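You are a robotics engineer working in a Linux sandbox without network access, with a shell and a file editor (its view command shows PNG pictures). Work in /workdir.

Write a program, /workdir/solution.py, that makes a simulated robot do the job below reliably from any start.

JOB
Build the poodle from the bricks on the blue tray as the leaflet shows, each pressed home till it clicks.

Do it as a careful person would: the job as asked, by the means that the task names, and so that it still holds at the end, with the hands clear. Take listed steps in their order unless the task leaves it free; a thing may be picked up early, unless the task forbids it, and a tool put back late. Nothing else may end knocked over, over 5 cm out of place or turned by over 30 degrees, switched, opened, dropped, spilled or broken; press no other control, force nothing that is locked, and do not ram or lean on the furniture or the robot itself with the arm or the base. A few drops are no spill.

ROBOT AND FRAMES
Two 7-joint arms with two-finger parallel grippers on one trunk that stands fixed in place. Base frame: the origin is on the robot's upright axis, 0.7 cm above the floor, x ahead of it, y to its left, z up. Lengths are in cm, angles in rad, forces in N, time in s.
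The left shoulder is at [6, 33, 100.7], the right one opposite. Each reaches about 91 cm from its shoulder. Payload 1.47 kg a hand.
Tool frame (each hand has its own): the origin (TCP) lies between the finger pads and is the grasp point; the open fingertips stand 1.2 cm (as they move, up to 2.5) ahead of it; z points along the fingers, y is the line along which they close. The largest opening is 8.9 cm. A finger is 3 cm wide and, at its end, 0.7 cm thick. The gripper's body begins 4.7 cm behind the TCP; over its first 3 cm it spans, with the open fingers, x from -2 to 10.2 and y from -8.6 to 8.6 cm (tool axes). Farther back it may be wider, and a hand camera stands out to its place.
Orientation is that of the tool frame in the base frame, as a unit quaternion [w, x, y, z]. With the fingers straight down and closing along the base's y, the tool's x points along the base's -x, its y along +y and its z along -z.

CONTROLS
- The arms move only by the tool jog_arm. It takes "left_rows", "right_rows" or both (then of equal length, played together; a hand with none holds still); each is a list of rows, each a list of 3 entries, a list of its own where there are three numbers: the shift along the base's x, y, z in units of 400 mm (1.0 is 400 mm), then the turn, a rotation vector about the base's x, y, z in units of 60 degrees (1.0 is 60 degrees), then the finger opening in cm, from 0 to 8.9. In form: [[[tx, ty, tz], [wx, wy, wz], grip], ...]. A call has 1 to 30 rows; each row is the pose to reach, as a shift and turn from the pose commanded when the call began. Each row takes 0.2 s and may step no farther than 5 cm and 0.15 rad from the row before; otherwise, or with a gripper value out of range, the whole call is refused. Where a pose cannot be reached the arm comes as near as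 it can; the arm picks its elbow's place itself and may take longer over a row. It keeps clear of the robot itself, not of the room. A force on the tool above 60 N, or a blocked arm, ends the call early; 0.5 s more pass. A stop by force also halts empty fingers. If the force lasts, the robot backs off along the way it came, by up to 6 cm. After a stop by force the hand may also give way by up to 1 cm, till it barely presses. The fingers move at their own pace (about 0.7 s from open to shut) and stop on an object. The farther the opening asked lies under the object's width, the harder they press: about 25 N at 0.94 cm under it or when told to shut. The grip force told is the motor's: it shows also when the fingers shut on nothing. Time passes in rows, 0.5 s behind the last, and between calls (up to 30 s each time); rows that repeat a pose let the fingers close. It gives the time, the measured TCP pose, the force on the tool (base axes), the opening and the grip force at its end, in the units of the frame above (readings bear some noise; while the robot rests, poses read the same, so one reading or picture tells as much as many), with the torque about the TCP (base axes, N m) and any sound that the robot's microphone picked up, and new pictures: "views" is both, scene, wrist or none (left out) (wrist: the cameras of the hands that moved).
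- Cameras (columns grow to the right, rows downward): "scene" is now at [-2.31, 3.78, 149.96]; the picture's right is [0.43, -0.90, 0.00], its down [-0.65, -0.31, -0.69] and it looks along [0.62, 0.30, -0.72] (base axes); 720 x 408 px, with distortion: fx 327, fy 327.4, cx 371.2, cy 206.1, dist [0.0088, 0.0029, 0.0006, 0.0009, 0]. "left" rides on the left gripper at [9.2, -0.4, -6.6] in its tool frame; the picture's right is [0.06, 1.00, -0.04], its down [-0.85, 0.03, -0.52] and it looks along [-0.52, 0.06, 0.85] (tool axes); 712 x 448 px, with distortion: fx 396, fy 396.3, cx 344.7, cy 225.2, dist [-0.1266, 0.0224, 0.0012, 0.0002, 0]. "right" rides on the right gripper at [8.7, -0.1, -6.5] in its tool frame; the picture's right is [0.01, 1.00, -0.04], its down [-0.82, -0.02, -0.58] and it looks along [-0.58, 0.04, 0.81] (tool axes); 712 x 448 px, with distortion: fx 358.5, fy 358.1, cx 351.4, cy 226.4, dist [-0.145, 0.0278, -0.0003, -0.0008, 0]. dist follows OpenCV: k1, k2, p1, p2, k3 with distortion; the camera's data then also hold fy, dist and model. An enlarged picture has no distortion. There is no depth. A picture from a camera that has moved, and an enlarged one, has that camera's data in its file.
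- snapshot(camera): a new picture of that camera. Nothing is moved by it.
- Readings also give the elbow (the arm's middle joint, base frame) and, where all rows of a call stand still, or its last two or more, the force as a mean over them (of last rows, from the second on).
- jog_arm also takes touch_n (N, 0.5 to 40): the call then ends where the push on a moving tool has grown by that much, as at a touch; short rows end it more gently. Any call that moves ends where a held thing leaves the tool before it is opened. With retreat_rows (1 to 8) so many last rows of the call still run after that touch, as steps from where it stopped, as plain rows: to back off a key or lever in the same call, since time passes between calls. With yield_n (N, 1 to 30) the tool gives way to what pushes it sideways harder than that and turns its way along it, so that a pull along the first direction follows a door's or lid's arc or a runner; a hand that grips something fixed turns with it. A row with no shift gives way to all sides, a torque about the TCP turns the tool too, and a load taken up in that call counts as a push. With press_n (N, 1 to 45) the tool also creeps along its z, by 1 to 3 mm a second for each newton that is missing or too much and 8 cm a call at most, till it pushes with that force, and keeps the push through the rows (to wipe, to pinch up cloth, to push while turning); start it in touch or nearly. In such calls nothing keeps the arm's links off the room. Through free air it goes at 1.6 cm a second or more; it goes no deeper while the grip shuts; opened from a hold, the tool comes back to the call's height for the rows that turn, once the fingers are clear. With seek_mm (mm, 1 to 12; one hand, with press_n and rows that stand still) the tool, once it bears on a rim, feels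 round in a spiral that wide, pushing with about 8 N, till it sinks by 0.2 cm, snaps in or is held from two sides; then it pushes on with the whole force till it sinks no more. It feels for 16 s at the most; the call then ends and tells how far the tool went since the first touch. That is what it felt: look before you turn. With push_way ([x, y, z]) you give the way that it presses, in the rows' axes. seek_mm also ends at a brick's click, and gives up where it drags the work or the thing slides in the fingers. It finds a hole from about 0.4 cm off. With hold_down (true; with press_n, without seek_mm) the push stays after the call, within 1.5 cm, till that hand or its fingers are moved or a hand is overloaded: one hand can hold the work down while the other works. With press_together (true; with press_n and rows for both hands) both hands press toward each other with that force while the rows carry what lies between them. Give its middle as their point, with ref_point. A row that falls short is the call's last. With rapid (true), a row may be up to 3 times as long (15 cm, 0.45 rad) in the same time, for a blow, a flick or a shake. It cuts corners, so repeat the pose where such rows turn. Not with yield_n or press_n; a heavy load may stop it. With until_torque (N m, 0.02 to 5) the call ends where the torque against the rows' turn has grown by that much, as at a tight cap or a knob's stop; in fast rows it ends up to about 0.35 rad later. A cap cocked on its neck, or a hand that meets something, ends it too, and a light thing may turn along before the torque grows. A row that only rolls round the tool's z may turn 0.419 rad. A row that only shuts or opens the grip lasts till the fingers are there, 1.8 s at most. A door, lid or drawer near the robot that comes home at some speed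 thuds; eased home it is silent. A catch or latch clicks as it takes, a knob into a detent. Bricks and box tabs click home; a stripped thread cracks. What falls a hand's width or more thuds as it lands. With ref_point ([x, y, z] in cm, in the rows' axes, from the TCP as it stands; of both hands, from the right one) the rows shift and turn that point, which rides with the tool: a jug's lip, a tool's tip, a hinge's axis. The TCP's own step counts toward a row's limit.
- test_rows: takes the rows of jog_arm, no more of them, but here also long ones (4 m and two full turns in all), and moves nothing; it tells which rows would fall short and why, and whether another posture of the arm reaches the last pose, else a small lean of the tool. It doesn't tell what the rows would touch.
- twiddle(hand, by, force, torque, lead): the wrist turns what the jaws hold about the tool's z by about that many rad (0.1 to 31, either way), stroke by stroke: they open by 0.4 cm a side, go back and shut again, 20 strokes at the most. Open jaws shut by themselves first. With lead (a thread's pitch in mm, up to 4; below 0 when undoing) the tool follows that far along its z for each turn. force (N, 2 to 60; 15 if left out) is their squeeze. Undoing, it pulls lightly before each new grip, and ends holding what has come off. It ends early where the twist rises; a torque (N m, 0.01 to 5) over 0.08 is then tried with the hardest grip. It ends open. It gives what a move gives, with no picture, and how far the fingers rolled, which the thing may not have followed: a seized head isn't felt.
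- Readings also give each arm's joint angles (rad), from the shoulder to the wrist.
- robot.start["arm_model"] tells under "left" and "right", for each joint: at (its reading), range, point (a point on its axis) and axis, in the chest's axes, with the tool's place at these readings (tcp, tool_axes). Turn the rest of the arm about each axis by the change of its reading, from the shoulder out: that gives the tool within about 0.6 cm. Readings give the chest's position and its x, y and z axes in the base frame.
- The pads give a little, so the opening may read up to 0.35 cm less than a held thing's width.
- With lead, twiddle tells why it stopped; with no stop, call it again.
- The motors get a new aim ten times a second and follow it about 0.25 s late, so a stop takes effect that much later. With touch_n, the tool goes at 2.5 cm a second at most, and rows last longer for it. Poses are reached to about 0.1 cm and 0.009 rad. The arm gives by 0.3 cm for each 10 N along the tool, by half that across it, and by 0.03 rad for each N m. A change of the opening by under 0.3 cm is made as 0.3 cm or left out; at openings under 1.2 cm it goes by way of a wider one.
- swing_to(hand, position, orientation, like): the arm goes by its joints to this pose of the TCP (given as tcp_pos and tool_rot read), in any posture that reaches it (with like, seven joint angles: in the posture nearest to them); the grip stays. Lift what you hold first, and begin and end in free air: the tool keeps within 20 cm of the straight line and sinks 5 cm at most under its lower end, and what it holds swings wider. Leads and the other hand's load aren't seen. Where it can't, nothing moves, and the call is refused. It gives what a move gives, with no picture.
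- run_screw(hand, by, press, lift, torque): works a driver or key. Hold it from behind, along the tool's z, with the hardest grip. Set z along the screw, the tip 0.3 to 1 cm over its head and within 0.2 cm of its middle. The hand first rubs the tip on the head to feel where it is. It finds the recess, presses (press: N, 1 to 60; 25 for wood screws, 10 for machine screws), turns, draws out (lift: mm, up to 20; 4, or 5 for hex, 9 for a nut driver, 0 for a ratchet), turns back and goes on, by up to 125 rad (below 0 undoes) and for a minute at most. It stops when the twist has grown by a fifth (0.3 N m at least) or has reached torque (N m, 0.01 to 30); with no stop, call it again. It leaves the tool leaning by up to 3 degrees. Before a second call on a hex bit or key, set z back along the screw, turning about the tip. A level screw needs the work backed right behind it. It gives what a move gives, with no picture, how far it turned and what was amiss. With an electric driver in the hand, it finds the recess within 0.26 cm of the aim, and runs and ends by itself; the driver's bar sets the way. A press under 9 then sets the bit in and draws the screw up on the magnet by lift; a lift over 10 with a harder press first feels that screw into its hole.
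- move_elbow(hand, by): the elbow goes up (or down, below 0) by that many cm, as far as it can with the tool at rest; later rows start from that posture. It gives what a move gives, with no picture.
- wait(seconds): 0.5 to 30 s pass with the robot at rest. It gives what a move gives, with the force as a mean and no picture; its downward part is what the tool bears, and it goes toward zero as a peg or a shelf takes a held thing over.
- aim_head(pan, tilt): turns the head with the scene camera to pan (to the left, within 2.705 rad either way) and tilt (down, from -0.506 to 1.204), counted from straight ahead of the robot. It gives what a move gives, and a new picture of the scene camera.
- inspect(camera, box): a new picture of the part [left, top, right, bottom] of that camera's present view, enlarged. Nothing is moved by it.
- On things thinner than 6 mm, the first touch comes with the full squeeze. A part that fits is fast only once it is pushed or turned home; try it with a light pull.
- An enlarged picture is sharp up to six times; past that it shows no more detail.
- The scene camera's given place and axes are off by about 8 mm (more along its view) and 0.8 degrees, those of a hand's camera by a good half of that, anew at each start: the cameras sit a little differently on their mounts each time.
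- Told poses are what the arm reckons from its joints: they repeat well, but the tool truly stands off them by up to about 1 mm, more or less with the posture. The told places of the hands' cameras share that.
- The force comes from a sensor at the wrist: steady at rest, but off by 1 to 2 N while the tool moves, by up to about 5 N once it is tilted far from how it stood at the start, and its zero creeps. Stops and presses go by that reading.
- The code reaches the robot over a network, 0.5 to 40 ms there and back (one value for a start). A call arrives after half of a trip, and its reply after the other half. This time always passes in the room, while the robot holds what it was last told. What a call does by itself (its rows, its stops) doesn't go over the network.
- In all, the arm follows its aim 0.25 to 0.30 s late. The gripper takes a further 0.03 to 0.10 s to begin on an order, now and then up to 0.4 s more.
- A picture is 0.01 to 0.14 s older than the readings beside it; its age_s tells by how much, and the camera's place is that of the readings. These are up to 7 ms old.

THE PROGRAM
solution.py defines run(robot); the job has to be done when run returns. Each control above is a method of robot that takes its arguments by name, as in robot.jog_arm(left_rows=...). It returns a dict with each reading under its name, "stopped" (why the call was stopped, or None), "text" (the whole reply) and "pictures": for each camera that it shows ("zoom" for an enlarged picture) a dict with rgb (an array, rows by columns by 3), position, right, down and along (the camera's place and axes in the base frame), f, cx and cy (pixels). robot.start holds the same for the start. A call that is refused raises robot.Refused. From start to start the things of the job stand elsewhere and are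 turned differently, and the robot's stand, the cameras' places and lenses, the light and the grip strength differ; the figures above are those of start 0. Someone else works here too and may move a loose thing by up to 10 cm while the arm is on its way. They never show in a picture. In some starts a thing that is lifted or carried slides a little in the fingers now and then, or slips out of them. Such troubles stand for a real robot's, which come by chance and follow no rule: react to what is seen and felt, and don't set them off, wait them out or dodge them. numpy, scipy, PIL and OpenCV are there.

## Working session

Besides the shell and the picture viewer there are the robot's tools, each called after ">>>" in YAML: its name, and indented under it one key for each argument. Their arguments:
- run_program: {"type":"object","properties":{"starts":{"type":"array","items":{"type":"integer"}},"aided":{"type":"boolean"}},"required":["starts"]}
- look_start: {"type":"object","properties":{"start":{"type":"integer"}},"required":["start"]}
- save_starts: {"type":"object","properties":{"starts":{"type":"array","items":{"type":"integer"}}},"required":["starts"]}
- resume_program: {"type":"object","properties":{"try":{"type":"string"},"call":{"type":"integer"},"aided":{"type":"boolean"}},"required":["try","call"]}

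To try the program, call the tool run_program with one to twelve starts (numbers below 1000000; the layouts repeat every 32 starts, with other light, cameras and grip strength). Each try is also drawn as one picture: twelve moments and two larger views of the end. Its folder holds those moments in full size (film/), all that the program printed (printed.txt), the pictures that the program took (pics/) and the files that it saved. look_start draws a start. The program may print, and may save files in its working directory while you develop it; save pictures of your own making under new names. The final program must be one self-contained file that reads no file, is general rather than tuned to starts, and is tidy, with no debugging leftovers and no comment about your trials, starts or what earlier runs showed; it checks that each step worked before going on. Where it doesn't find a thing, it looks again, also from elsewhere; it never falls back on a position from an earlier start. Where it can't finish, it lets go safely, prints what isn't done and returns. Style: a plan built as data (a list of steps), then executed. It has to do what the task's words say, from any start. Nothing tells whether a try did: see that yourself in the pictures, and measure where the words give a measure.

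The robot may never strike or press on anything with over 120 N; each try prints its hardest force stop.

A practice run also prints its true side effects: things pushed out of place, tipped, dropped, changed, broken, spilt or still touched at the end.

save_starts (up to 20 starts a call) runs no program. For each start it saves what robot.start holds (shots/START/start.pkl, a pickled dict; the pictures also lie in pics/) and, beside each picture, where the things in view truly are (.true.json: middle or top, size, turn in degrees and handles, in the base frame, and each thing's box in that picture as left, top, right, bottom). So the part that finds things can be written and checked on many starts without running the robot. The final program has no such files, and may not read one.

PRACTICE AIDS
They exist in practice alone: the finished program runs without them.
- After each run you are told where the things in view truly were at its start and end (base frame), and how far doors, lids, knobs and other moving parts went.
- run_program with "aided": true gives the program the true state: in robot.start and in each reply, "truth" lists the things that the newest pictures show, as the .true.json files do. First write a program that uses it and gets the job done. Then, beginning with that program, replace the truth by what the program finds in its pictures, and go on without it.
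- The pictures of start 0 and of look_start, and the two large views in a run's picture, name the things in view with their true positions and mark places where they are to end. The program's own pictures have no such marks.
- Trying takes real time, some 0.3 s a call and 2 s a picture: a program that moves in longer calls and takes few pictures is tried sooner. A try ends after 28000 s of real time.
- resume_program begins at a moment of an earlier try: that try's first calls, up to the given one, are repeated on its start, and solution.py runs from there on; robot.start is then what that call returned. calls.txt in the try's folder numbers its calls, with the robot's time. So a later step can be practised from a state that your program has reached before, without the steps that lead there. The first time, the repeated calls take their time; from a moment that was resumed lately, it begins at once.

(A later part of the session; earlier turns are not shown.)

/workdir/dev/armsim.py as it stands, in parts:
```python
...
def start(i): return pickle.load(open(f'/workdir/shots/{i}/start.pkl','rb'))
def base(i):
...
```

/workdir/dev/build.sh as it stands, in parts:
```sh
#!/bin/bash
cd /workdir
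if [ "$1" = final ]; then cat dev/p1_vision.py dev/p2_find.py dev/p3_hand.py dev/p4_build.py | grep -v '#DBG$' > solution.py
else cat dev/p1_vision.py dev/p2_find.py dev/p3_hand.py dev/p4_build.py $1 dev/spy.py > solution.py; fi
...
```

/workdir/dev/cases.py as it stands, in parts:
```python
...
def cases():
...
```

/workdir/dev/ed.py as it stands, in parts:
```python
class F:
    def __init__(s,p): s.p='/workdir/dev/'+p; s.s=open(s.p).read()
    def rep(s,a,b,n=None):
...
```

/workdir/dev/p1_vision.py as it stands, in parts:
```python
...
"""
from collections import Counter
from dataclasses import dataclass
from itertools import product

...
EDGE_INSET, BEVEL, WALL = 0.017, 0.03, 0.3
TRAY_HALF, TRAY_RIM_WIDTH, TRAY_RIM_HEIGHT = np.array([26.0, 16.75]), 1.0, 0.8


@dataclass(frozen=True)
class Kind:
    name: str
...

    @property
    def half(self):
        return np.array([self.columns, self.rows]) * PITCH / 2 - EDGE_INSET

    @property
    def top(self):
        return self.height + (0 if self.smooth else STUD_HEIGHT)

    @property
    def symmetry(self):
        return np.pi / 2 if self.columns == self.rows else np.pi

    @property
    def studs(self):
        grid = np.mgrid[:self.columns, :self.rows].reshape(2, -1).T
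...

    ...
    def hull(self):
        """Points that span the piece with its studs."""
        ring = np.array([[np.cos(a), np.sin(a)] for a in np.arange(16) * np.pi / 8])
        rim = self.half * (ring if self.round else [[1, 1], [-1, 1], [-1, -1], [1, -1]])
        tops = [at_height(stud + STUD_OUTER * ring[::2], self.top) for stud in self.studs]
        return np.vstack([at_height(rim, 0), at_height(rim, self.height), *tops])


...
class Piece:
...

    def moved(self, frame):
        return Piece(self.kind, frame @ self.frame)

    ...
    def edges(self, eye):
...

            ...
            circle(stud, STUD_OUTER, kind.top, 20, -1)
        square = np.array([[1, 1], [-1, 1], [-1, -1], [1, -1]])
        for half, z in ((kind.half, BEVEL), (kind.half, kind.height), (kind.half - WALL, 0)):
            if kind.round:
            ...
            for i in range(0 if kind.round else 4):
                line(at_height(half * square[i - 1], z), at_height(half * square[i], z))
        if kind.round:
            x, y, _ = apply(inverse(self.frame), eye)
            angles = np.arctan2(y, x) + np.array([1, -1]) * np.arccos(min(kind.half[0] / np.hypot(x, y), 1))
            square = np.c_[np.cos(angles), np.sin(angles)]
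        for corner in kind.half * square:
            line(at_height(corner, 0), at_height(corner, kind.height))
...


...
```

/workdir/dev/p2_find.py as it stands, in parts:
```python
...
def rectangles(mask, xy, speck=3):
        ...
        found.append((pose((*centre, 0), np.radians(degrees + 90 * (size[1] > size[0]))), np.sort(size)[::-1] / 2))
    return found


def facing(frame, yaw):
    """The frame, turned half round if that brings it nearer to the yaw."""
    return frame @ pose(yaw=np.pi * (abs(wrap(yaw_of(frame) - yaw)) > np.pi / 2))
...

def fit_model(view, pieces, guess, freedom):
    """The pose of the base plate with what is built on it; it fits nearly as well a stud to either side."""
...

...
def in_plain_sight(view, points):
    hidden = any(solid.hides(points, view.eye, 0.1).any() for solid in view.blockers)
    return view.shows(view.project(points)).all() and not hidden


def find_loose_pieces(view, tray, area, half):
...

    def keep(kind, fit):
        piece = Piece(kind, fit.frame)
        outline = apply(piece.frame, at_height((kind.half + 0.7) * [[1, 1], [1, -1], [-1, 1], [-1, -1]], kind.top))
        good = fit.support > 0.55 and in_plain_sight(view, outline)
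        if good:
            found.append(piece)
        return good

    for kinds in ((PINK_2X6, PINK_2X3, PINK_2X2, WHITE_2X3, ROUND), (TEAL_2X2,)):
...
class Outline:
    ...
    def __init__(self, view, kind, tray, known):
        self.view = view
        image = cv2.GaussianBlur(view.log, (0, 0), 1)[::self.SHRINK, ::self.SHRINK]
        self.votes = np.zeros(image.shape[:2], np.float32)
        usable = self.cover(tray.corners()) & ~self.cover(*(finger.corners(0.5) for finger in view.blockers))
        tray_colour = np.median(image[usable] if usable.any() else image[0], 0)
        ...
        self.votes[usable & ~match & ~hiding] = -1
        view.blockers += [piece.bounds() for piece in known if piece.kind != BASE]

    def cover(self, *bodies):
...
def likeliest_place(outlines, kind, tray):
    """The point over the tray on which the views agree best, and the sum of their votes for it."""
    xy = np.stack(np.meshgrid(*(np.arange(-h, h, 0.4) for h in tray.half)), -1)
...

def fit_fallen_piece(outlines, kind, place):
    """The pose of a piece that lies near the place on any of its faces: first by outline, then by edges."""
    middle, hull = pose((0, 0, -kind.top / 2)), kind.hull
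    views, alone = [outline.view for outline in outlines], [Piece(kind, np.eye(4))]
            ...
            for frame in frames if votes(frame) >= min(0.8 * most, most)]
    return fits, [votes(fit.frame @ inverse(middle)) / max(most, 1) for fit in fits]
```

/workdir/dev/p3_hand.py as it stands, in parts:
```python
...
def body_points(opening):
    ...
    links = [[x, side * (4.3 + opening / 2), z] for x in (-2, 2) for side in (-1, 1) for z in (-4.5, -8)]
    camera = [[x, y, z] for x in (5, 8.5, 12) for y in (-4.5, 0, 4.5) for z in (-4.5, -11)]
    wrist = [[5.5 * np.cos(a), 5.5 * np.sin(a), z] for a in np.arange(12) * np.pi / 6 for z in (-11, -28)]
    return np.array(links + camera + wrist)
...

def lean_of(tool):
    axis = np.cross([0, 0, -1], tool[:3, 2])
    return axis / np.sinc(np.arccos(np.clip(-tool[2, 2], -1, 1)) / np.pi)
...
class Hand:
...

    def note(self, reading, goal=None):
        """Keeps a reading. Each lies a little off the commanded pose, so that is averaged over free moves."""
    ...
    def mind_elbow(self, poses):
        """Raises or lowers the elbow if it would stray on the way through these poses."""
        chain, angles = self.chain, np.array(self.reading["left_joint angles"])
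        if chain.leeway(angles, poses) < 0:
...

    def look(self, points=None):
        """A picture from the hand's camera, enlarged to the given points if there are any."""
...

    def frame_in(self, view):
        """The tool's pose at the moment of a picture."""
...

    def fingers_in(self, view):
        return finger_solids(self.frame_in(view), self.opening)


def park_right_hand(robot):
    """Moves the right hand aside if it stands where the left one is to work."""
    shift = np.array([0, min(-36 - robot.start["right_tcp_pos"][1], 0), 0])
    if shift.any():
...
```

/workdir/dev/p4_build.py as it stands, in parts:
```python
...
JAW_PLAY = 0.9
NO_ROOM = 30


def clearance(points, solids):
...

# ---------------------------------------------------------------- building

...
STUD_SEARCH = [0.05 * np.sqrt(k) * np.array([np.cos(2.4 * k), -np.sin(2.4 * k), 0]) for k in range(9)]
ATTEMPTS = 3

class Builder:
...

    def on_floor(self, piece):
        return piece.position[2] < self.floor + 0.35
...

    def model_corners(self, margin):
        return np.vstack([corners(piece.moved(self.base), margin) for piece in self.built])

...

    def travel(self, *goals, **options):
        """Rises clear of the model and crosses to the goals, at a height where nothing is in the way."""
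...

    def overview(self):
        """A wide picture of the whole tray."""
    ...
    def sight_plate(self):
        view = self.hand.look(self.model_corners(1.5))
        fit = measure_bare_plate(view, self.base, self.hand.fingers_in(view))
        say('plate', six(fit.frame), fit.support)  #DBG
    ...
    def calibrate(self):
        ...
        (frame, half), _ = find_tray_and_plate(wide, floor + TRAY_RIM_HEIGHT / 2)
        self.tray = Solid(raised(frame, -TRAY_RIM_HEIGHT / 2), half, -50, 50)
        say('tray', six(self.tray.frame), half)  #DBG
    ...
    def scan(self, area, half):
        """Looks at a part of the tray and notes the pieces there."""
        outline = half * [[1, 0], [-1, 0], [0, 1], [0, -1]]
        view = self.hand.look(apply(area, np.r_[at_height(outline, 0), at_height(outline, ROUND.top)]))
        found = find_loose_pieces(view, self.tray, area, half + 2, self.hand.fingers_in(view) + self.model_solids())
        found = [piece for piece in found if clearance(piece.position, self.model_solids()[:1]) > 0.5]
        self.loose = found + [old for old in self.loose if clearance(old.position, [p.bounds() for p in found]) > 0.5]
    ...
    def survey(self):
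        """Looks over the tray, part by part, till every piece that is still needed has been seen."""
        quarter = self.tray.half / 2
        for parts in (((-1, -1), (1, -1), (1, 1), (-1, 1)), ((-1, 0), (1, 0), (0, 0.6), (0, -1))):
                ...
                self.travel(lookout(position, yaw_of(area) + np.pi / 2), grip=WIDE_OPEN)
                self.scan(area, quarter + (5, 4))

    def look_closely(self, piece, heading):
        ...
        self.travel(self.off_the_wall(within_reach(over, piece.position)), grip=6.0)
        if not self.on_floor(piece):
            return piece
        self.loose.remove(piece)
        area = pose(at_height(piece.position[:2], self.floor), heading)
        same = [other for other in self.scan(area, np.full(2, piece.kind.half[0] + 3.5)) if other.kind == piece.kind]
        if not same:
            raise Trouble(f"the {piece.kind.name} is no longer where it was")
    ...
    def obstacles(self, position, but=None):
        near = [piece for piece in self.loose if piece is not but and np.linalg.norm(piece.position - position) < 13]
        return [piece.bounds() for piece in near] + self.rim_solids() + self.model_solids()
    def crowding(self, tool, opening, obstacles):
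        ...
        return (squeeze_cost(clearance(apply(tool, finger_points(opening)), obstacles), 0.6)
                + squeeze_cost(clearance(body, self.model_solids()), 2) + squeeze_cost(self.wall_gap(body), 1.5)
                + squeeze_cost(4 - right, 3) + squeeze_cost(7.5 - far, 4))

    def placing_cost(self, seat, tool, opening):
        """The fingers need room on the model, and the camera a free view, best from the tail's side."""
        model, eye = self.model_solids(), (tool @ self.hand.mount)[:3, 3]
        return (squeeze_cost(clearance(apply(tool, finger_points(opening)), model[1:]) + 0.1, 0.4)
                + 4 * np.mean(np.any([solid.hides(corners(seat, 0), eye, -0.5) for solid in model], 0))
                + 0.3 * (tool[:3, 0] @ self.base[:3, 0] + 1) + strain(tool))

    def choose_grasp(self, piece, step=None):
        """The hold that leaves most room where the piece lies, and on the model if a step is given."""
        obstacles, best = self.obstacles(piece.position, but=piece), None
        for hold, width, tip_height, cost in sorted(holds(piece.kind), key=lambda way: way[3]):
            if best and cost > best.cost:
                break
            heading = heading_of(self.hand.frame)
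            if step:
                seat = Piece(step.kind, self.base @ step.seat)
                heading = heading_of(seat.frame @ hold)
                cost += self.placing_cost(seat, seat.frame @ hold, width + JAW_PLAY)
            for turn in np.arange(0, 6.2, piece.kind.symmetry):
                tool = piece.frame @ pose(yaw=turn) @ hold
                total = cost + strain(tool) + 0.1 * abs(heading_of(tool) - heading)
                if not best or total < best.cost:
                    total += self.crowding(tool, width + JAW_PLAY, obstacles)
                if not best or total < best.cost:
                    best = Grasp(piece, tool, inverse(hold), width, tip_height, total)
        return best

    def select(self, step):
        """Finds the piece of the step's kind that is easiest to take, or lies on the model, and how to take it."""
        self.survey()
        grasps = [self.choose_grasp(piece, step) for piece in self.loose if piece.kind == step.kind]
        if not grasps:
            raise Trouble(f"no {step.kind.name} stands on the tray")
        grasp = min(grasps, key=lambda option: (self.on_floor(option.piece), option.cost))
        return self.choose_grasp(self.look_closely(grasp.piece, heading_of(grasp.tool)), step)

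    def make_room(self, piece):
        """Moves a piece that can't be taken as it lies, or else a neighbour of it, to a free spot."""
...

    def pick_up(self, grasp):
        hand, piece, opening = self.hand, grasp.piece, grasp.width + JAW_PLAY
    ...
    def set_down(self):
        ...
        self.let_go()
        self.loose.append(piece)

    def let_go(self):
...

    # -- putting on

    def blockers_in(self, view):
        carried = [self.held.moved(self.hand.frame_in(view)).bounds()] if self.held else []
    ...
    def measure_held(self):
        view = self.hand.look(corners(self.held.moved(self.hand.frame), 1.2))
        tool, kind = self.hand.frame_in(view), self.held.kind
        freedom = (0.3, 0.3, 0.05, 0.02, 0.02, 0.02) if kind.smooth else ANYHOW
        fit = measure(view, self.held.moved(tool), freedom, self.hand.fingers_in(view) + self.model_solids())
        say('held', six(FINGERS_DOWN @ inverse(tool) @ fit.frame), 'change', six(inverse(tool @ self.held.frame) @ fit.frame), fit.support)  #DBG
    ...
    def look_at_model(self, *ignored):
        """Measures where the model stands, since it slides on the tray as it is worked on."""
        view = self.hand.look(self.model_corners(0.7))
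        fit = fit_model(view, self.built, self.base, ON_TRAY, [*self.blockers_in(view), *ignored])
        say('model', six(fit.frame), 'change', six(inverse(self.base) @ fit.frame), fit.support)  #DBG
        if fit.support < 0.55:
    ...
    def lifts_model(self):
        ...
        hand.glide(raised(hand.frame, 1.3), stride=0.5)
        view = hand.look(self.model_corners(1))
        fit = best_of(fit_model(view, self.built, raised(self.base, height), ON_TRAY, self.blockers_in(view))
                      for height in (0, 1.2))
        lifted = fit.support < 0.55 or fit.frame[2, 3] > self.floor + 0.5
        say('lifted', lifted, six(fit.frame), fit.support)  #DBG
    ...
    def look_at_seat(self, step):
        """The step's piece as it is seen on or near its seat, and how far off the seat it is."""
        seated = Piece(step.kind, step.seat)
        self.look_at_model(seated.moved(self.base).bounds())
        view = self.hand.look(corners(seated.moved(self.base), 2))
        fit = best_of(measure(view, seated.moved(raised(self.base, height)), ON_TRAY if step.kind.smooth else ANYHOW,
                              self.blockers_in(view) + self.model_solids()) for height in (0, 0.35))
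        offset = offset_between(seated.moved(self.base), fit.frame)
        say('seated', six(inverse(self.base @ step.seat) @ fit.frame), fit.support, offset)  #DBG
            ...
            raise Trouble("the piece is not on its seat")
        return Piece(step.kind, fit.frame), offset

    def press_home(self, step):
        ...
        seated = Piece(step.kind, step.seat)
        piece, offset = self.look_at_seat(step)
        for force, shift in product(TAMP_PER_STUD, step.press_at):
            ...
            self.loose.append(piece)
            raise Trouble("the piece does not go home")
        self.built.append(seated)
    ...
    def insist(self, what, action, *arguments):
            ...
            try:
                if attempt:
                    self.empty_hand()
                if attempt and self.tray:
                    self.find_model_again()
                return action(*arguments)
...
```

```bash
cd /workdir/dev && cat > /tmp/e1.py <<'EOF'
import sys; sys.path.insert(0,'/workdir/dev')
from ed import F
f=F('p1_vision.py')
f.rep("from collections import Counter\n","from collections import Counter\nfrom copy import copy\n")
f.rep("TRAY_HALF, TRAY_RIM_WIDTH, TRAY_RIM_HEIGHT = np.array([26.0, 16.75]), 1.0, 0.8\n",
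"""TRAY_RIM_WIDTH, TRAY_RIM_HEIGHT = 1.0, 0.8
SQUARE = np.array([[1, 1], [-1, 1], [-1, -1], [1, -1]])
RING = np.array([[np.cos(angle), np.sin(angle)] for angle in np.arange(24) * np.pi / 12])
""")
f.between("        ring = np.array([[np.cos(a)","        return np.vstack([at_height(rim, 0)","""        rim = self.half * (RING if self.round else SQUARE)
        tops = [at_height(stud + STUD_OUTER * RING[::3], self.top) for stud in self.studs]
""")
f.rep("""        square = np.array([[1, 1], [-1, 1], [-1, -1], [1, -1]])
        for half, z""","""        for half, z""")
f.rep("line(at_height(half * square[i - 1], z), at_height(half * square[i], z))\n","line(at_height(half * SQUARE[i - 1], z), at_height(half * SQUARE[i], z))\n        uprights = SQUARE\n")
f.rep("            square = np.c_[np.cos(angles)","            uprights = np.c_[np.cos(angles)")
f.rep("for corner in kind.half * square:","for corner in kind.half * uprights:")
f.rep("""    def moved(self, frame):
""","""    @property
    def middle(self):
        return apply(self.frame, (0, 0, self.kind.top / 2))

    @property
    def hull(self):
        return apply(self.frame, self.kind.hull)

    @property
    def tilt(self):
        return np.arccos(np.clip(self.frame[2, 2], -1, 1))

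    def moved(self, frame):
""")
f.save()

f=F('p2_find.py')
f.rep("""        outline = apply(piece.frame, at_height((kind.half + 0.7) * [[1, 1], [1, -1], [-1, 1], [-1, -1]], kind.top))
        good = fit.support > 0.55 and in_plain_sight(view, outline)
        if good:
            found.append(piece)
        return good
""","""        outline = apply(fit.frame, at_height((kind.half + 0.7) * SQUARE, kind.top))
        searched = (np.abs(apply(inverse(area), outline)[:, :2]) < half - 0.5).all()
        if fit.support > 0.55 and searched and in_plain_sight(view, outline):
            found.append(Piece(kind, fit.frame))
""")
f.rep("""    def keep(kind, fit):
        piece = Piece(kind, fit.frame)
""","""    def keep(kind, fit):
""")
f.rep("    return found\n\n\n\n#","    return found\n\n\n#")
f.rep("        self.view = view\n","        self.view = copy(view)\n        self.view.blockers = view.blockers + [piece.bounds() for piece in known if piece.kind != BASE]\n")
f.rep("        view.blockers += [piece.bounds() for piece in known if piece.kind != BASE]\n","")
f.rep("(finger.corners(0.5) for finger in view.blockers)","(solid.corners(0.5) for solid in view.blockers)")
f.between('    """The point over the tray on which','\n\ndef fit_fallen_piece','''    """The lowest point over the tray on which the views agree best, and the sum of their votes for it."""
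    xy = np.stack(np.meshgrid(*(np.arange(-h, h, 0.4) for h in tray.half)), -1)
    points = np.vstack([apply(tray.frame, at_height(xy, z)) for z in np.arange(0.4, 15, 0.6)])
    votes = sum(outline.votes_near(points, kind.half[1] / 2) for outline in outlines)
    best = np.argmax(votes - 0.02 * points[..., 2])
    return points.reshape(-1, 3)[best], votes.flat[best]
''')
f.between("    return fits, [votes(",None,'''    shares = np.array([votes(fit.frame @ inverse(middle)) for fit in fits]) / max(most, 1)
    fits = [fit for fit, share in zip(fits, shares) if share > shares.max() - 0.12]
    return max(fits, key=lambda fit: (fit.support - 0.45) * fit.edges)
''')
f.save()

f=F('p3_hand.py')
f.rep("for y in (-4.5, 0, 4.5) for z in (-4.5, -11)]","for y in np.linspace(-4.5, 4.5, 5) for z in (-4.5, -11)]")
f.rep("    wrist = [[5.5 * np.cos(a), 5.5 * np.sin(a), z] for a in np.arange(12) * np.pi / 6 for z in (-11, -28)]","    wrist = [[x, y, z] for x, y in 5.5 * RING[::2] for z in (-11, -28)]")
f.between("    def look(self, points=None):","    def frame_in(",'''    def look(self, points=None, blockers=()):
        """A picture from the hand's camera, enlarged to the given points if there are any."""
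        if points is None:
            return View(self.call("snapshot", camera="left")["pictures"]["left"], self.correction)
        self.lens.frame = self.frame @ self.mount @ self.correction
        pixels = self.lens.project(points)
        low = np.clip(pixels.min(0), 0, self.lens.size - 60)
        high = np.clip(pixels.max(0), low + 60, self.lens.size)
        reply = self.call("inspect", camera="left", box=[*low.tolist(), *high.tolist()])
        view = View(reply["pictures"]["zoom"], self.correction, blockers)
        view.blockers += finger_solids(self.frame_in(view), self.opening)
        return view

''')
f.between("\n    def fingers_in(","\n\ndef park_right_hand","")
f.rep('''def lean_of(tool):
''','''def drawn_back(tool, distance):
    return tool @ pose((0, 0, -distance))


def lean_of(tool):
''')
f.rep('''    def note(self, reading, goal=None):''','''    @property
    def angles(self):
        return np.array(self.reading["left_joint angles"])

    def note(self, reading, goal=None):''')
f.rep('''chain, angles = self.chain, np.array(self.reading["left_joint angles"])''','chain, angles = self.chain, self.angles')
f.save()

f=F('p4_build.py')
f.rep("NO_ROOM = 30\n","NO_ROOM = 30\nMOST_LEAN = 1.1\n")
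f.between("@dataclass\nclass Grasp:","# ---------------------------------------------------------------- building",'''def cheapest(options, *costs):
    """The option with the least sum of costs, and that sum; later costs are worked out only while it can win."""
    best, least = None, np.inf
    for total, option in sorted(((costs[0](option), option) for option in options), key=lambda pair: pair[0]):
        for cost in costs[1:]:
            total += cost(option) if total < least else 0
        if total < least:
            best, least = option, total
    return best, least


@dataclass
class Grasp:
    """The tool's pose at a piece, the piece as it then lies in the tool frame, and its width between the jaws."""
    piece: Piece
    tool: np.ndarray
    held: Piece
    width: float
    cost: float


def upright_grasps(piece):
    """The ways to take a standing piece by its sides, with the fingertips clear of the studs it is to go on."""
    kind = piece.kind
    tip_height = 0.8 if kind.height > PLATE else 0.1
    for degrees in range(0, 360, 15 if kind.round else 90):
        across = degrees % 180 == 0
        width, length = 2 * (kind.half[::-1] if across else kind.half)
        for shift in (0, -0.2 * length, 0.2 * length) if width < 6 else ():
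            for lean in (0, -0.08, 0.08, -0.16, 0.16, -0.28, 0.28):
                tips = pose(yaw=np.radians(degrees)) @ pose((shift, 0, tip_height + 1.5 * abs(np.sin(lean))))
                hold = drawn_back(tips @ pose(turn=(0, lean, 0)) @ FINGERS_DOWN, fingertip(width))
                cost = 8 * abs(lean) + 1.2 * (shift != 0) + 1.0 * (degrees % 90 != 0) + 1.0 * (abs(width - 3.2) > 1)
                for turn in np.arange(0, 6.2, kind.symmetry):
                    yield Grasp(piece, piece.frame @ pose(yaw=turn) @ hold, Piece(kind, inverse(hold)), width, cost)


def fallen_grasps(piece):
    """The ways to take a piece that lies anyhow, by any two faces that stand more or less on end."""
    kind, axes = piece.kind, piece.frame[:3, :3].T
    if kind.round:
        level = piece.frame @ pose(yaw=np.arctan2(axes[1, 2], axes[0, 2]))
        axes = np.vstack([RING[:12:2] @ level[:3, :2].T, axes[2]])
    for closing in np.vstack([axes, -axes]):
        width = np.ptp(piece.hull @ closing)
        if width > 6 or abs(closing[2]) > 0.72:
            continue
        square = (tool_pose(piece.middle, np.arctan2(-closing[0], closing[1]))
                  @ pose(turn=(-np.arcsin(closing[2]), 0, 0)))
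        for lean, shift, depth in product((0, 0.2, -0.2, -0.44), np.linspace(-1.8, 1.8, 13),
                                          kind.top * np.linspace(-0.15, 0.25, 5)):
            tool = square @ pose(turn=(0, lean, 0)) @ pose((shift, 0, depth - fingertip(width)))
            covered = min(depth, 1.5 - abs(shift)) / kind.top
            cost = squeeze_cost(covered + 0.2, 0.4) + 0.3 * abs(shift) + 2 * abs(lean) + 3 * abs(closing[2])
            yield Grasp(piece, tool, piece.moved(inverse(tool)), width, cost)


def stance(held, opening):
    """The tool's pose that rests the held piece on the origin, as nearly upright as the hand can lean."""
    righting = -lean_of(FINGERS_DOWN @ held.frame @ FINGERS_DOWN)
    righting *= MOST_LEAN / max(np.linalg.norm(righting), MOST_LEAN)
    fingers, body = finger_points(opening), body_points(opening)
    for share in np.linspace(1, 0, 12):
        tool = tool_pose((0, 0, 0), 0, share * righting)
        piece = held.moved(tool)
        tool = pose(-at_height(piece.middle[:2], piece.hull[:, 2].min())) @ tool
        if apply(tool, fingers)[:, 2].min() > 0.05 and apply(tool, body)[:, 2].min() > 1:
            break
    return tool


''')
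f.rep("ATTEMPTS = 3","ATTEMPTS = 8")
f.between("    def on_floor(","    def model_corners",'''    def stands(self, piece):
        return piece.tilt < 0.1 and piece.position[2] < self.floor + 0.35

    def model(self):
        return [piece.moved(self.base) for piece in self.built]

    def model_solids(self):
        return [piece.bounds() for piece in self.model()]

''')
f.rep("np.vstack([corners(piece.moved(self.base), margin) for piece in self.built])","np.vstack([corners(piece, margin) for piece in self.model()])")
f.between("    def travel(self","    def overview",'''    def route(self, goals, headroom=0):
        """Poses that rise clear of the model and cross to the goals, at a height where nothing is in the way."""
        safe = self.safe_height + headroom
        lifted = [within_reach(raised(tool, safe - tool[2, 3])) for tool in (self.hand.frame, goals[0])
                  if tool[2, 3] < safe - 0.5]
        poses = self.hand.path([*lifted, *goals])
        return [self.off_the_wall(tool) for tool in poses[:-1]] + poses[-1:]

    def travel(self, *goals, headroom=0, **options):
        poses = self.route(goals, headroom)
        self.hand.mind_elbow(poses)
        self.hand.glide(*poses, rest=1, **options)

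''')
f.rep("measure_bare_plate(view, self.base, self.hand.fingers_in(view))","measure_bare_plate(view, self.base)")
f.rep("half, -50, 50)","half, -0.1, TRAY_RIM_HEIGHT)")
f.between("        outline = half * [[1, 0]","        found = [piece for piece in found if",'''        outline = np.r_[at_height(half * RING[::6], 0), at_height(half * RING[::6], ROUND.top)]
        view = self.hand.look(apply(area, outline), self.model_solids())
        found = find_loose_pieces(view, self.tray, area, half + 4)
''')
f.rep("""#DBG
        return found
""","""#DBG
        return view
""")
f.rep('''"""Looks over the tray, part by part, till every piece that is still needed has been seen."""
        quarter = self.tray.half / 2''','''"""Looks over the tray, part by part, till every piece that is still needed has been seen."""
        quarter, views = self.tray.half / 2, []''')
f.rep("                self.scan(area, quarter + (5, 4))\n","""                views.append(self.scan(area, quarter + (5, 4)))
        return views

    def look_round(self, points):
        \"\"\"Views of the points from four sides.\"\"\"
        over, views = at_height(points[:, :2].mean(0), max(self.floor + 17, self.safe_height + 4)), []
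        for twist in np.pi / 4 * np.array([3, 1, -1, -3]) * np.sign(twist_of(self.hand.frame)):
            tool = tool_pose(over, bearing(over) + WRIST_MIDDLE + twist) @ pose((4, 0, 0))
            self.travel(self.off_the_wall(within_reach(tool)), grip=WIDE_OPEN)
            views.append(self.hand.look(points))
        return views

    def find_fallen(self, kind, views):
        \"\"\"A piece of that kind that the survey missed: where its colour shows in the views, a closer look is taken.\"\"\"
        known = self.model() + self.loose
        outlines = [Outline(view, kind, self.tray, known) for view in views]
        for _ in range(2):
            place, votes = likeliest_place(outlines, kind, self.tray)
            say('coarse', kind.name, place, votes)  #DBG
            around = np.vstack([at_height((kind.half[0] + 4) * RING, z) for z in (-2, 2)])
            close = [Outline(view, kind, self.tray, known) for view in self.look_round(place + around)]
            place, votes = likeliest_place(close, kind, self.tray)
            say('close', place, votes)  #DBG
            if votes > 1.5:
                fit = fit_fallen_piece(close, kind, place)
                say('fallen', Piece(kind, fit.frame).middle, 'tilt', np.degrees(Piece(kind, fit.frame).tilt), fit.support, fit.edges)  #DBG
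                return Piece(kind, fit.frame) if fit.support > 0.35 else None
            outlines += close
        return None

    def take_stock(self):
        \"\"\"Finds the pieces that are still needed, and stands any that has fallen on the tray again.\"\"\"
        for _ in range(5):
            views = self.survey()
            if self.missing():
                views += self.look_round(self.model_corners(3))
            fallen = next(filter(None, (self.find_fallen(kind, views) for kind in self.missing())), None)
            if not fallen:
                return
            if self.stands(fallen):
                self.loose.append(fallen)
            else:
                self.retrieve(fallen)
        raise Trouble("a fallen piece does not stand up")
""")
f.rep("""        if not self.on_floor(piece):
            return piece
""","")
f.rep("""        same = [other for other in self.scan(area, np.full(2, piece.kind.half[0] + 3.5)) if other.kind == piece.kind]
""","""        known = self.loose
        self.scan(area, np.full(2, piece.kind.half[0] + 3.5))
        same = [other for other in self.loose if other.kind == piece.kind and other not in known]
""")
f.rep("position) < 13]","position) < 18]")
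f.rep("squeeze_cost(clearance(body, self.model_solids()), 2)","squeeze_cost(clearance(body, obstacles), 2)")
f.between("    def placing_cost(","    def make_room(",'''    def placing_cost(self, seat, tool, opening):
        """The fingers need room on the model, and the camera a free view, best from the tail's side."""
        model, eye = self.model_solids(), (tool @ self.hand.mount)[:3, 3]
        return (squeeze_cost(clearance(apply(tool, finger_points(opening)), model[1:]) + 0.1, 0.4)
                + 4 * np.mean(np.any([solid.hides(corners(seat, 0), eye, -0.5) for solid in model], 0))
                + 0.3 * (tool[:3, 0] @ self.base[:3, 0] + 1) + strain(tool))

    def best_grasp(self, grasps, obstacles, *other_costs):
        grasp, cost = cheapest(grasps, lambda way: way.cost, lambda way: strain(way.tool), *other_costs,
                               lambda way: self.crowding(way.tool, way.width + JAW_PLAY, obstacles))
        return replace(grasp, cost=cost)

    def choose_grasp(self, piece, step=None):
        """The hold that leaves most room where the piece stands, and on the model if a step is given."""

        def at_seat(grasp):
            seat = Piece(step.kind, self.base @ step.seat)
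            tool = seat.frame @ inverse(grasp.held.frame)
            turn = abs(heading_of(tool) - heading_of(grasp.tool))
            return self.placing_cost(seat, tool, grasp.width + JAW_PLAY) + 0.1 * turn

        obstacles = self.obstacles(piece.position, but=piece)
        return self.best_grasp(upright_grasps(piece), obstacles, *([at_seat] if step else []))

    def select(self, step):
        """Finds the piece of the step's kind that is easiest to take, and how to take it."""
        self.take_stock()
        grasps = [self.choose_grasp(piece, step) for piece in self.loose if piece.kind == step.kind]
        if not grasps:
            raise Trouble(f"no {step.kind.name} is to be seen on the tray")
        grasp = min(grasps, key=lambda option: option.cost)
        return self.choose_grasp(self.look_closely(grasp.piece, heading_of(grasp.tool)), step)

''')
f.between("    def pick_up(self","    # -- putting on",'''    def approach(self, grasp):
        """Brings the open fingers over the piece, higher than any brick."""
        say('grasp', six(FINGERS_DOWN @ grasp.held.frame), 'cost', grasp.cost, 'twist', twist_of(grasp.tool), 'over', overreach(grasp.tool))  #DBG
        depth = fingertip(grasp.width) - grasp.held.hull[:, 2].min()
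        above = drawn_back(grasp.tool, depth + ROUND.top - grasp.piece.kind.top + 0.5)
        self.travel(within_reach(raised(above, 5)), above, grip=grasp.width + JAW_PLAY)
        return above

    def close_on(self, grasp):
        """Takes the piece; a flat one as low as can be, so the fingertips feel for the tray first."""
        hand, goal = self.hand, grasp.tool
        feel = grasp.piece.kind.height == PLATE and self.stands(grasp.piece)
        touched = hand.move(raised(goal, -0.6 * feel), stride=0.3, touch_n=3)
        short = hand.position[2] - goal[2, 3]
        say('stopped short by', short)  #DBG
        if not -0.45 < short < 0.2:
            raise Trouble("the fingertips did not come to rest beside the piece")
        if touched:
            swing = max(fingertip(grasp.width) - fingertip(grasp.width + JAW_PLAY), 0)
            hand.move(raised(goal, short + swing + 0.1))
        hand.move(grip=0)
        if abs(hand.opening - grasp.width) > 0.35:
            raise Trouble("the fingers did not close on the piece")
        held = grasp.held.moved(inverse(hand.frame) @ goal)
        self.held = held.moved(pose((0, -held.middle[1], 0)))

    def pick_up(self, grasp):
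        piece, above = grasp.piece, self.approach(grasp)
        self.loose.remove(piece)
        fit = measure(self.hand.look(corners(piece, 1), self.model_solids()), piece, ON_TRAY)
        say('above', six(inverse(piece.frame) @ fit.frame), fit.support)  #DBG
        if fit.support < 0.45 or offset_between(piece, fit.frame) > 0.35:
            raise Trouble(f"the {piece.kind.name} is no longer where it was")
        self.close_on(grasp)
        self.hand.glide(above)

    def retrieve(self, piece):
        """Takes a fallen piece to a free spot, and turns it toward upright as far as one hold allows."""

        def tilt_left(grasp):
            return 10 * grasp.held.moved(stance(grasp.held, grasp.width + JAW_PLAY)).tilt

        floor = Solid(self.tray.frame, self.tray.half, -5, 0)
        grasp = self.best_grasp(fallen_grasps(piece), self.obstacles(piece.position) + [floor], tilt_left)
        if grasp.cost - tilt_left(grasp) >= NO_ROOM:
            raise Trouble(f"there is no room for the fingers beside the fallen {piece.kind.name}")
        self.approach(grasp)
        self.close_on(grasp)
        if clearance(piece.middle, self.model_solids()) < piece.kind.top and self.lifts_model():
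            self.laid_on = True
            self.let_go()
            raise Trouble(f"the {piece.kind.name} clings to the model")
        self.set_down()

    def set_down(self):
        """Rests the held piece on a free spot of the tray, as nearly upright as the hand can turn it."""
        held, hand, opening = self.held, self.hand, self.hand.opening + JAW_PLAY
        headroom = held.kind.half[0]

        def room(tool):
            piece = held.moved(tool)
            obstacles = self.obstacles(piece.position)
            wrist = min(clearance(drawn_back(tool, back)[:3, 3], self.model_solids()) - back / 2
                        for back in (WRIST_BACK / 2, WRIST_BACK))
            return (self.crowding(tool, opening, obstacles) + squeeze_cost(wrist, 2)
                    + 2 * squeeze_cost(clearance(piece.hull, obstacles) - 1, 3)
                    + 0.02 * np.linalg.norm(piece.position - self.tray.frame[:3, 3]))

        def posture(tool):
            return 0.3 * max(-hand.chain.leeway(hand.angles, self.route([tool], headroom)), 0)

        resting = stance(held, opening)
        spots = product(range(-18, 19, 3), range(-11, 11, 3), np.arange(8) * np.pi / 4)
        tool, cost = cheapest((self.tray.frame @ pose((x, y, 0), yaw) @ resting for x, y, yaw in spots),
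                              lambda tool: strain(tool) + room(tool), posture)
        say('set down', tool[:3, 3], 'lean', lean_of(tool), 'twist', twist_of(tool), 'tilt', held.moved(tool).tilt, cost, posture(tool))  #DBG
        self.travel(raised(tool, 3), headroom=headroom)
        hand.move(raised(tool, -1), stride=0.3, touch_n=3)
        self.let_go()

    def let_go(self):
        self.held = None
        self.hand.move(grip=self.hand.opening + JAW_PLAY)
        self.hand.move(drawn_back(self.hand.frame, 5))

''')
f.between("    def blockers_in(","        tool, kind = self.hand.frame_in",'''    def look(self, points, blockers=()):
        """An enlarged picture in which the held piece, too, is known to be in the way."""
        return self.hand.look(points, [*blockers, *([self.held.moved(self.hand.frame).bounds()] if self.held else [])])

    def measure_held(self):
        view = self.hand.look(corners(self.held.moved(self.hand.frame), 1.2), self.model_solids())
''')
f.rep("freedom, self.hand.fingers_in(view) + self.model_solids())","freedom)")
f.rep("""        view = self.hand.look(self.model_corners(0.7))
        fit = fit_model(view, self.built, self.base, ON_TRAY, [*self.blockers_in(view), *ignored])
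""","""        fit = fit_model(self.look(self.model_corners(0.7), ignored), self.built, self.base, ON_TRAY)
""")
f.rep("""        view = hand.look(self.model_corners(1))
        fit = best_of(fit_model(view, self.built, raised(self.base, height), ON_TRAY, self.blockers_in(view))
                      for height in (0, 1.2))
""","""        view = self.look(self.model_corners(1))
        fit = best_of(fit_model(view, self.built, raised(self.base, height), ON_TRAY) for height in (0, 1.2))
""")
f.rep("""        view = self.hand.look(corners(seated.moved(self.base), 2))
        fit = best_of(measure(view, seated.moved(raised(self.base, height)), ON_TRAY if step.kind.smooth else ANYHOW,
                              self.blockers_in(view) + self.model_solids()) for height in (0, 0.35))
""","""        view = self.hand.look(corners(seated.moved(self.base), 2), self.model_solids())
        fit = best_of(measure(view, seated.moved(raised(self.base, height)), ON_TRAY if step.kind.smooth else ANYHOW)
                      for height in (0, 0.35))
""")
f.rep('''"""The step's piece as it is seen on or near its seat, and how far off the seat it is."""''','''"""How far off its seat the step's piece is seen."""''')
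f.rep("        return Piece(step.kind, fit.frame), offset\n","        return offset\n")
f.rep("piece, offset = self.look_at_seat(step)","offset = self.look_at_seat(step)")
f.rep("""            self.loose.append(piece)
            raise Trouble("the piece does not go home")""","""            raise Trouble("the piece does not go home")""")
f.rep("""                if attempt:
                    self.empty_hand()
""","""                if attempt:
                    self.empty_hand()
                    self.loose = []
""")
f.save()
F('p1_vision.py').rep("from dataclasses import dataclass","from dataclasses import dataclass, replace").save()
EOF
python3 /tmp/e1.py && ./build.sh && grep -n "fingers_in\|blockers_in\|on_floor\|TRAY_HALF" ../solution.py; python3 -m pyflakes ../solution.py 2>&1 | head
```

```text
1637 solution.py
python3.13: No module named pyflakes
```

```bash
cd /workdir/dev && cat > t13.py <<'EOF'
import sys,pickle,time; sys.path[:0]=['/workdir','/workdir/dev']
from solution import *
import solution as S
np.set_printoptions(precision=2,suppress=True,linewidth=200)
c=pickle.load(open('/workdir/runs/015_start32/cases.pkl','rb'))[0]
st=pickle.load(open('/workdir/shots/0/start.pkl','rb'))
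K={k.name:k for k in (ROUND,PINK_2X2,PINK_2X3,PINK_2X6,WHITE_2X3,TEAL_2X2,TILE)}
class Done(Exception): pass
out=[]
S.say=lambda *a: out.append(' '.join(str(np.round(x,2)) if not isinstance(x,str) else x for x in a))
def make():
    b=Builder.__new__(Builder); h=b.hand=Hand.__new__(Hand); h.chain=Chain(st); h.reading=dict(st); h.mount=c['mount']
    h.commanded=h.frame
    b.tray=Solid(c['tray'][0],c['tray'][1],-.1,.8); b.base=c['base']; b.built=[Piece(BASE,np.eye(4))]+[Piece(s.kind,s.seat) for s in PLAN[:c['n']]]
    b.loose=[Piece(K[n],f) for n,f in c['loose']]
    def approach(g):
        q=h.angles
        for p in b.route([g.tool]): q=h.chain.follow(q,p)
        x,y,z,w=Rotation.from_matrix(g.tool[:3,:3]).as_quat()
        h.reading.update({'left_joint angles':q,'left_tcp_pos':g.tool[:3,3],'left_tool_rot':[w,x,y,z],'left_gripper_width':g.width}); h.commanded=h.frame
        b.held=g.held; m=g.held.middle
        S.say('w',g.width,'lean',np.linalg.norm(lean_of(g.tool)),'shift',-m[0],'depth',fingertip(g.width)-m[2],'cost',g.cost,'|')
    b.approach=approach; b.close_on=lambda g:0; b.lifts_model=lambda:False
    def travel(*a,**k): raise Done
    b.travel=travel
    return b
b=make(); print(c['n'],[apply(inverse(b.tray.frame),p.position)[:2].round() .tolist() for p in b.loose])
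free=max((apply(b.tray.frame,(x,y,0)) for x in range(-14,15,2) for y in range(-6,7,2)),key=lambda p:clearance(p,b.obstacles(p))); print(free)
for kind in (ROUND,PINK_2X3,PINK_2X6,TEAL_2X2,TILE):
    for nm,face in (('base',(0,0,0)),('top',(np.pi,0,0)),('side',(np.pi/2,0,0)),('end',(0,np.pi/2,0))):
        if nm=='end' and kind.columns==kind.rows: continue
        b=make(); p=Piece(kind,pose(yaw=.4)@pose(turn=face)); at=free if nm!='base' else apply(b.base,(5,0.3,1.0))
        p=p.moved(pose(at-at_height(p.middle[:2],p.hull[:,2].min()))); t0=time.process_time(); out.clear()
        try: b.retrieve(p)
        except Done: pass
        except Trouble as t: out.append(str(t))
        print(kind.name[:9],nm,*out,'%.0fs'%(time.process_time()-t0),flush=True)
EOF
python3 t13.py
```

```text
5 [[19.0, 9.0], [-19.0, 12.0], [-11.0, 8.0], [-20.0, 4.0], [-20.0, -12.0]]
[59.63 21.21 89.73]
white rou base w 3.17 lean 0.0 shift 0.6 depth 0.59 cost 0.22 | set down [46.31 41.51 92.78] lean [ 0. -0.  0.] twist 1.7 tilt 0.0 2.13 1.81 5s
white rou top w 3.17 lean 0.44 shift -0.0 depth 0.12 cost 17.51 | set down [57.01 27.92 92.4 ] lean [1.1 0.1 0. ] twist 1.22 tilt 1.6 2.26 2.16 4s
white rou side w 3.17 lean 0.44 shift 0.3 depth 0.12 cost 1.91 | set down [57.   28.05 92.28] lean [1.1 0.1 0. ] twist 1.22 tilt 0.03 3.38 3.28 3s
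pink 2x3  base w 4.77 lean 0.0 shift 0.0 depth 0.59 cost 0.0 | set down [46.78 41.13 92.62] lean [ 0. -0.  0.] twist 1.71 tilt 0.0 2.13 1.82 4s
pink 2x3  top w 4.77 lean 0.44 shift -0.0 depth 0.12 cost 18.02 | set down [57.   28.06 92.33] lean [1.1 0.1 0. ] twist 1.22 tilt 1.6 3.38 3.28 3s
pink 2x3  side w 4.77 lean 0.44 shift 0.3 depth 0.35 cost 1.92 | set down [56.97 28.4  92.1 ] lean [1.1 0.1 0. ] twist 1.21 tilt 0.03 3.38 3.28 3s
pink 2x3  end w 3.17 lean 0.44 shift 0.3 depth 0.35 cost 3.0 | set down [56.98 28.26 92.2 ] lean [1.1 0.1 0. ] twist 1.21 tilt 0.03 4.82 4.68 3s
pink 2x6  base there is no room for the fingers beside the fallen pink 2x6 brick 1s
pink 2x6  top w 3.17 lean 0.44 shift -1.2 depth 0.35 cost 17.94 | set down [57.04 27.58 94.42] lean [1.1 0.1 0. ] twist 1.23 tilt 1.6 4.99 4.86 3s
pink 2x6  side w 2.35 lean 0.2 shift -0.0 depth 0.12 cost 6.53 | set down [53.2  14.6  93.36] lean [ 0.09 -1.    0.  ] twist 1.49 tilt 0.57 5.11 2.89 2s
pink 2x6  end w 3.17 lean 0.44 shift 0.3 depth 0.35 cost 3.0 | set down [59.24 22.95 92.28] lean [ 0.85 -0.7   0.  ] twist 0.52 tilt 0.03 4.73 4.58 3s
teal 2x2  base w 3.17 lean 0.0 shift 0.6 depth 0.16 cost 0.67 | set down [46.31 41.51 92.56] lean [ 0. -0.  0.] twist 1.7 tilt 0.0 2.13 1.82 5s
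teal 2x2  top w 3.17 lean 0.2 shift -0.0 depth 0.05 cost 20.21 | set down [57.02 27.86 92.38] lean [1.1 0.1 0. ] twist 1.22 tilt 1.84 3.49 3.39 3s
teal 2x2  side w 3.17 lean 0.44 shift 0.9 depth 0.05 cost 2.28 | set down [56.98 28.27 92.21] lean [1.1 0.1 0. ] twist 1.21 tilt 0.03 3.38 3.28 3s
black 1x2 base w 3.17 lean 0.0 shift 0.0 depth 0.1 cost 1.28 | set down [46.78 41.13 92.41] lean [ 0. -0.  0.] twist 1.71 tilt 0.0 2.14 1.82 5s
black 1x2 top w 1.57 lean 0.2 shift -0.0 depth -0.03 cost 22.49 | set down [54.04 27.48 92.49] lean [1.1 0.1 0. ] twist 1.23 tilt 1.84 4.43 4.36 3s
black 1x2 side w 3.17 lean 0.2 shift 1.2 depth 0.1 cost 4.68 | set down [56.97 28.44 92.39] lean [1.1 0.1 0. ] twist 1.21 tilt 0.27 3.61 3.51 3s
black 1x2 end w 1.57 lean 0.2 shift 0.9 depth 0.16 cost 3.8 | set down [53.99 28.05 92.33] lean [1.1 0.1 0. ] twist 1.22 tilt 0.27 4.48 4.39 3s
```

```bash
cd /workdir/dev && cat > /tmp/e2.py <<'EOF'
import sys; sys.path.insert(0,'/workdir/dev')
from ed import F
f=F('p4_build.py')
f.rep("""            return 0.3 * max(-hand.chain.leeway(hand.angles, self.route([tool], headroom)), 0)
""","""            poses = self.route([tool], headroom)[::-3][::-1]
            return 0.3 * max(min(-hand.chain.leeway(angles, poses) for angles in postures), 0)
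""")
f.rep("        headroom = held.kind.half[0]\n","        headroom, postures = held.kind.half[0], hand.chain.swivels(hand.angles)[::2]\n")
f.save()
EOF
python3 /tmp/e2.py && ./build.sh && python3 t13.py | cut -c1-14,70-
python3 - <<'EOF'
import pickle
for s in (5,15): print(pickle.load(open(f'/workdir/shots/{s}/start.pkl','rb'))['left_tcp_pos'])
EOF
cat > exp4.py <<'EOF'


_put_on = Builder.put_on
def put_on(b, step):
    hand = b.hand; p = hand.robot.start["left_tcp_pos"]
    if not hasattr(b, 'rng'):
        b.rng = np.random.default_rng(int(abs(p[0]) * 1000) + SEED)
        b.drops = [] if [round(p[0], 1), round(p[1], 1)] in REAL else [PLAN[i] for i in b.rng.choice(11, 4, replace=False)]
    if step not in b.drops:
        return _put_on(b, step)
    b.drops.remove(step); rng = b.rng; mode = rng.choice(3)
    if mode == 0:
        b.travel(b.aim(step, (rng.normal() * 1.0, rng.normal() * 1.0, HOVER)))
    else:
        origin = hand.position
        tool = tool_pose(at_height(origin[:2] * 0.8 + 0.2 * b.tray.frame[:2, 3], b.floor + 8.5), bearing(origin) - np.pi)
        b.travel(within_reach(tool @ pose(turn=(0, rng.uniform(0.8, 1.1), 0))))
    say('INJECT', step.part, mode)
    hand.move(grip=WIDE_OPEN); b.held = None
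    raise Trouble("injected drop")
Builder.put_on = put_on
SEED = 0
EOF
```

```text
1638 solution.py
5 [[19.0, 9.0]2.0]]
[59.63 21.21 8
white rou baseown [54.05 27.33 92.78] lean [-0. -0. -0.] twist 1.24 tilt 0.0 0.21 0.0 4s
white rou top  down [57.01 27.92 92.4 ] lean [1.1 0.1 0. ] twist 1.22 tilt 1.6 1.69 1.6 6s
white rou sidedown [57.   28.05 92.28] lean [1.1 0.1 0. ] twist 1.22 tilt 0.03 1.1 1.0 3s
pink 2x3  basewn [56.82 29.99 92.62] lean [ 0. -0.  0.] twist 1.96 tilt 0.0 0.24 0.0 3s
pink 2x3  top  down [57.   28.06 92.33] lean [1.1 0.1 0. ] twist 1.22 tilt 1.6 1.09 1.0 3s
pink 2x3  sidedown [56.97 28.4  92.1 ] lean [1.1 0.1 0. ] twist 1.21 tilt 0.03 1.1 1.0 3s
pink 2x3  end wn [56.98 28.26 92.2 ] lean [1.1 0.1 0. ] twist 1.21 tilt 0.03 3.12 2.98 5s
pink 2x6  basek 2x6 brick 1s
pink 2x6  top  down [57.04 27.58 94.42] lean [1.1 0.1 0. ] twist 1.23 tilt 1.6 3.17 3.04 6s
pink 2x6  sidedown [57.46 23.02 93.36] lean [-1.   -0.09 -0.  ] twist -0.26 tilt 0.57 3.78 3.44 3s
pink 2x6  end wn [59.24 22.95 92.28] lean [ 0.85 -0.7   0.  ] twist 0.52 tilt 0.03 3.11 2.96 4s
teal 2x2  baseown [54.05 27.33 92.56] lean [-0. -0. -0.] twist 1.24 tilt 0.0 0.27 0.0 4s
teal 2x2  top down [57.02 27.86 92.38] lean [1.1 0.1 0. ] twist 1.22 tilt 1.84 1.87 1.77 5s
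teal 2x2  sidedown [56.98 28.27 92.21] lean [1.1 0.1 0. ] twist 1.21 tilt 0.03 1.11 1.01 3s
black 1x2 basewn [56.82 29.99 92.41] lean [ 0. -0.  0.] twist 1.96 tilt 0.0 0.24 0.0 5s
black 1x2 top  down [54.04 27.48 92.49] lean [1.1 0.1 0. ] twist 1.23 tilt 1.84 2.65 2.58 5s
black 1x2 sidewn [56.97 28.44 92.39] lean [1.1 0.1 0. ] twist 1.21 tilt 0.27 1.93 1.83 4s
black 1x2 end n [53.99 28.05 92.33] lean [1.1 0.1 0. ] twist 1.22 tilt 0.27 2.7 2.6 4s
[41.58, 38.07, 118.54]
[43.39, 45.13, 121.35]
```

```bash
cd /workdir && echo "REAL = [[41.6, 38.1], [43.4, 45.1]]" >> dev/exp4.py && dev/build.sh dev/exp4.py
```

```text
1661 solution.py
```

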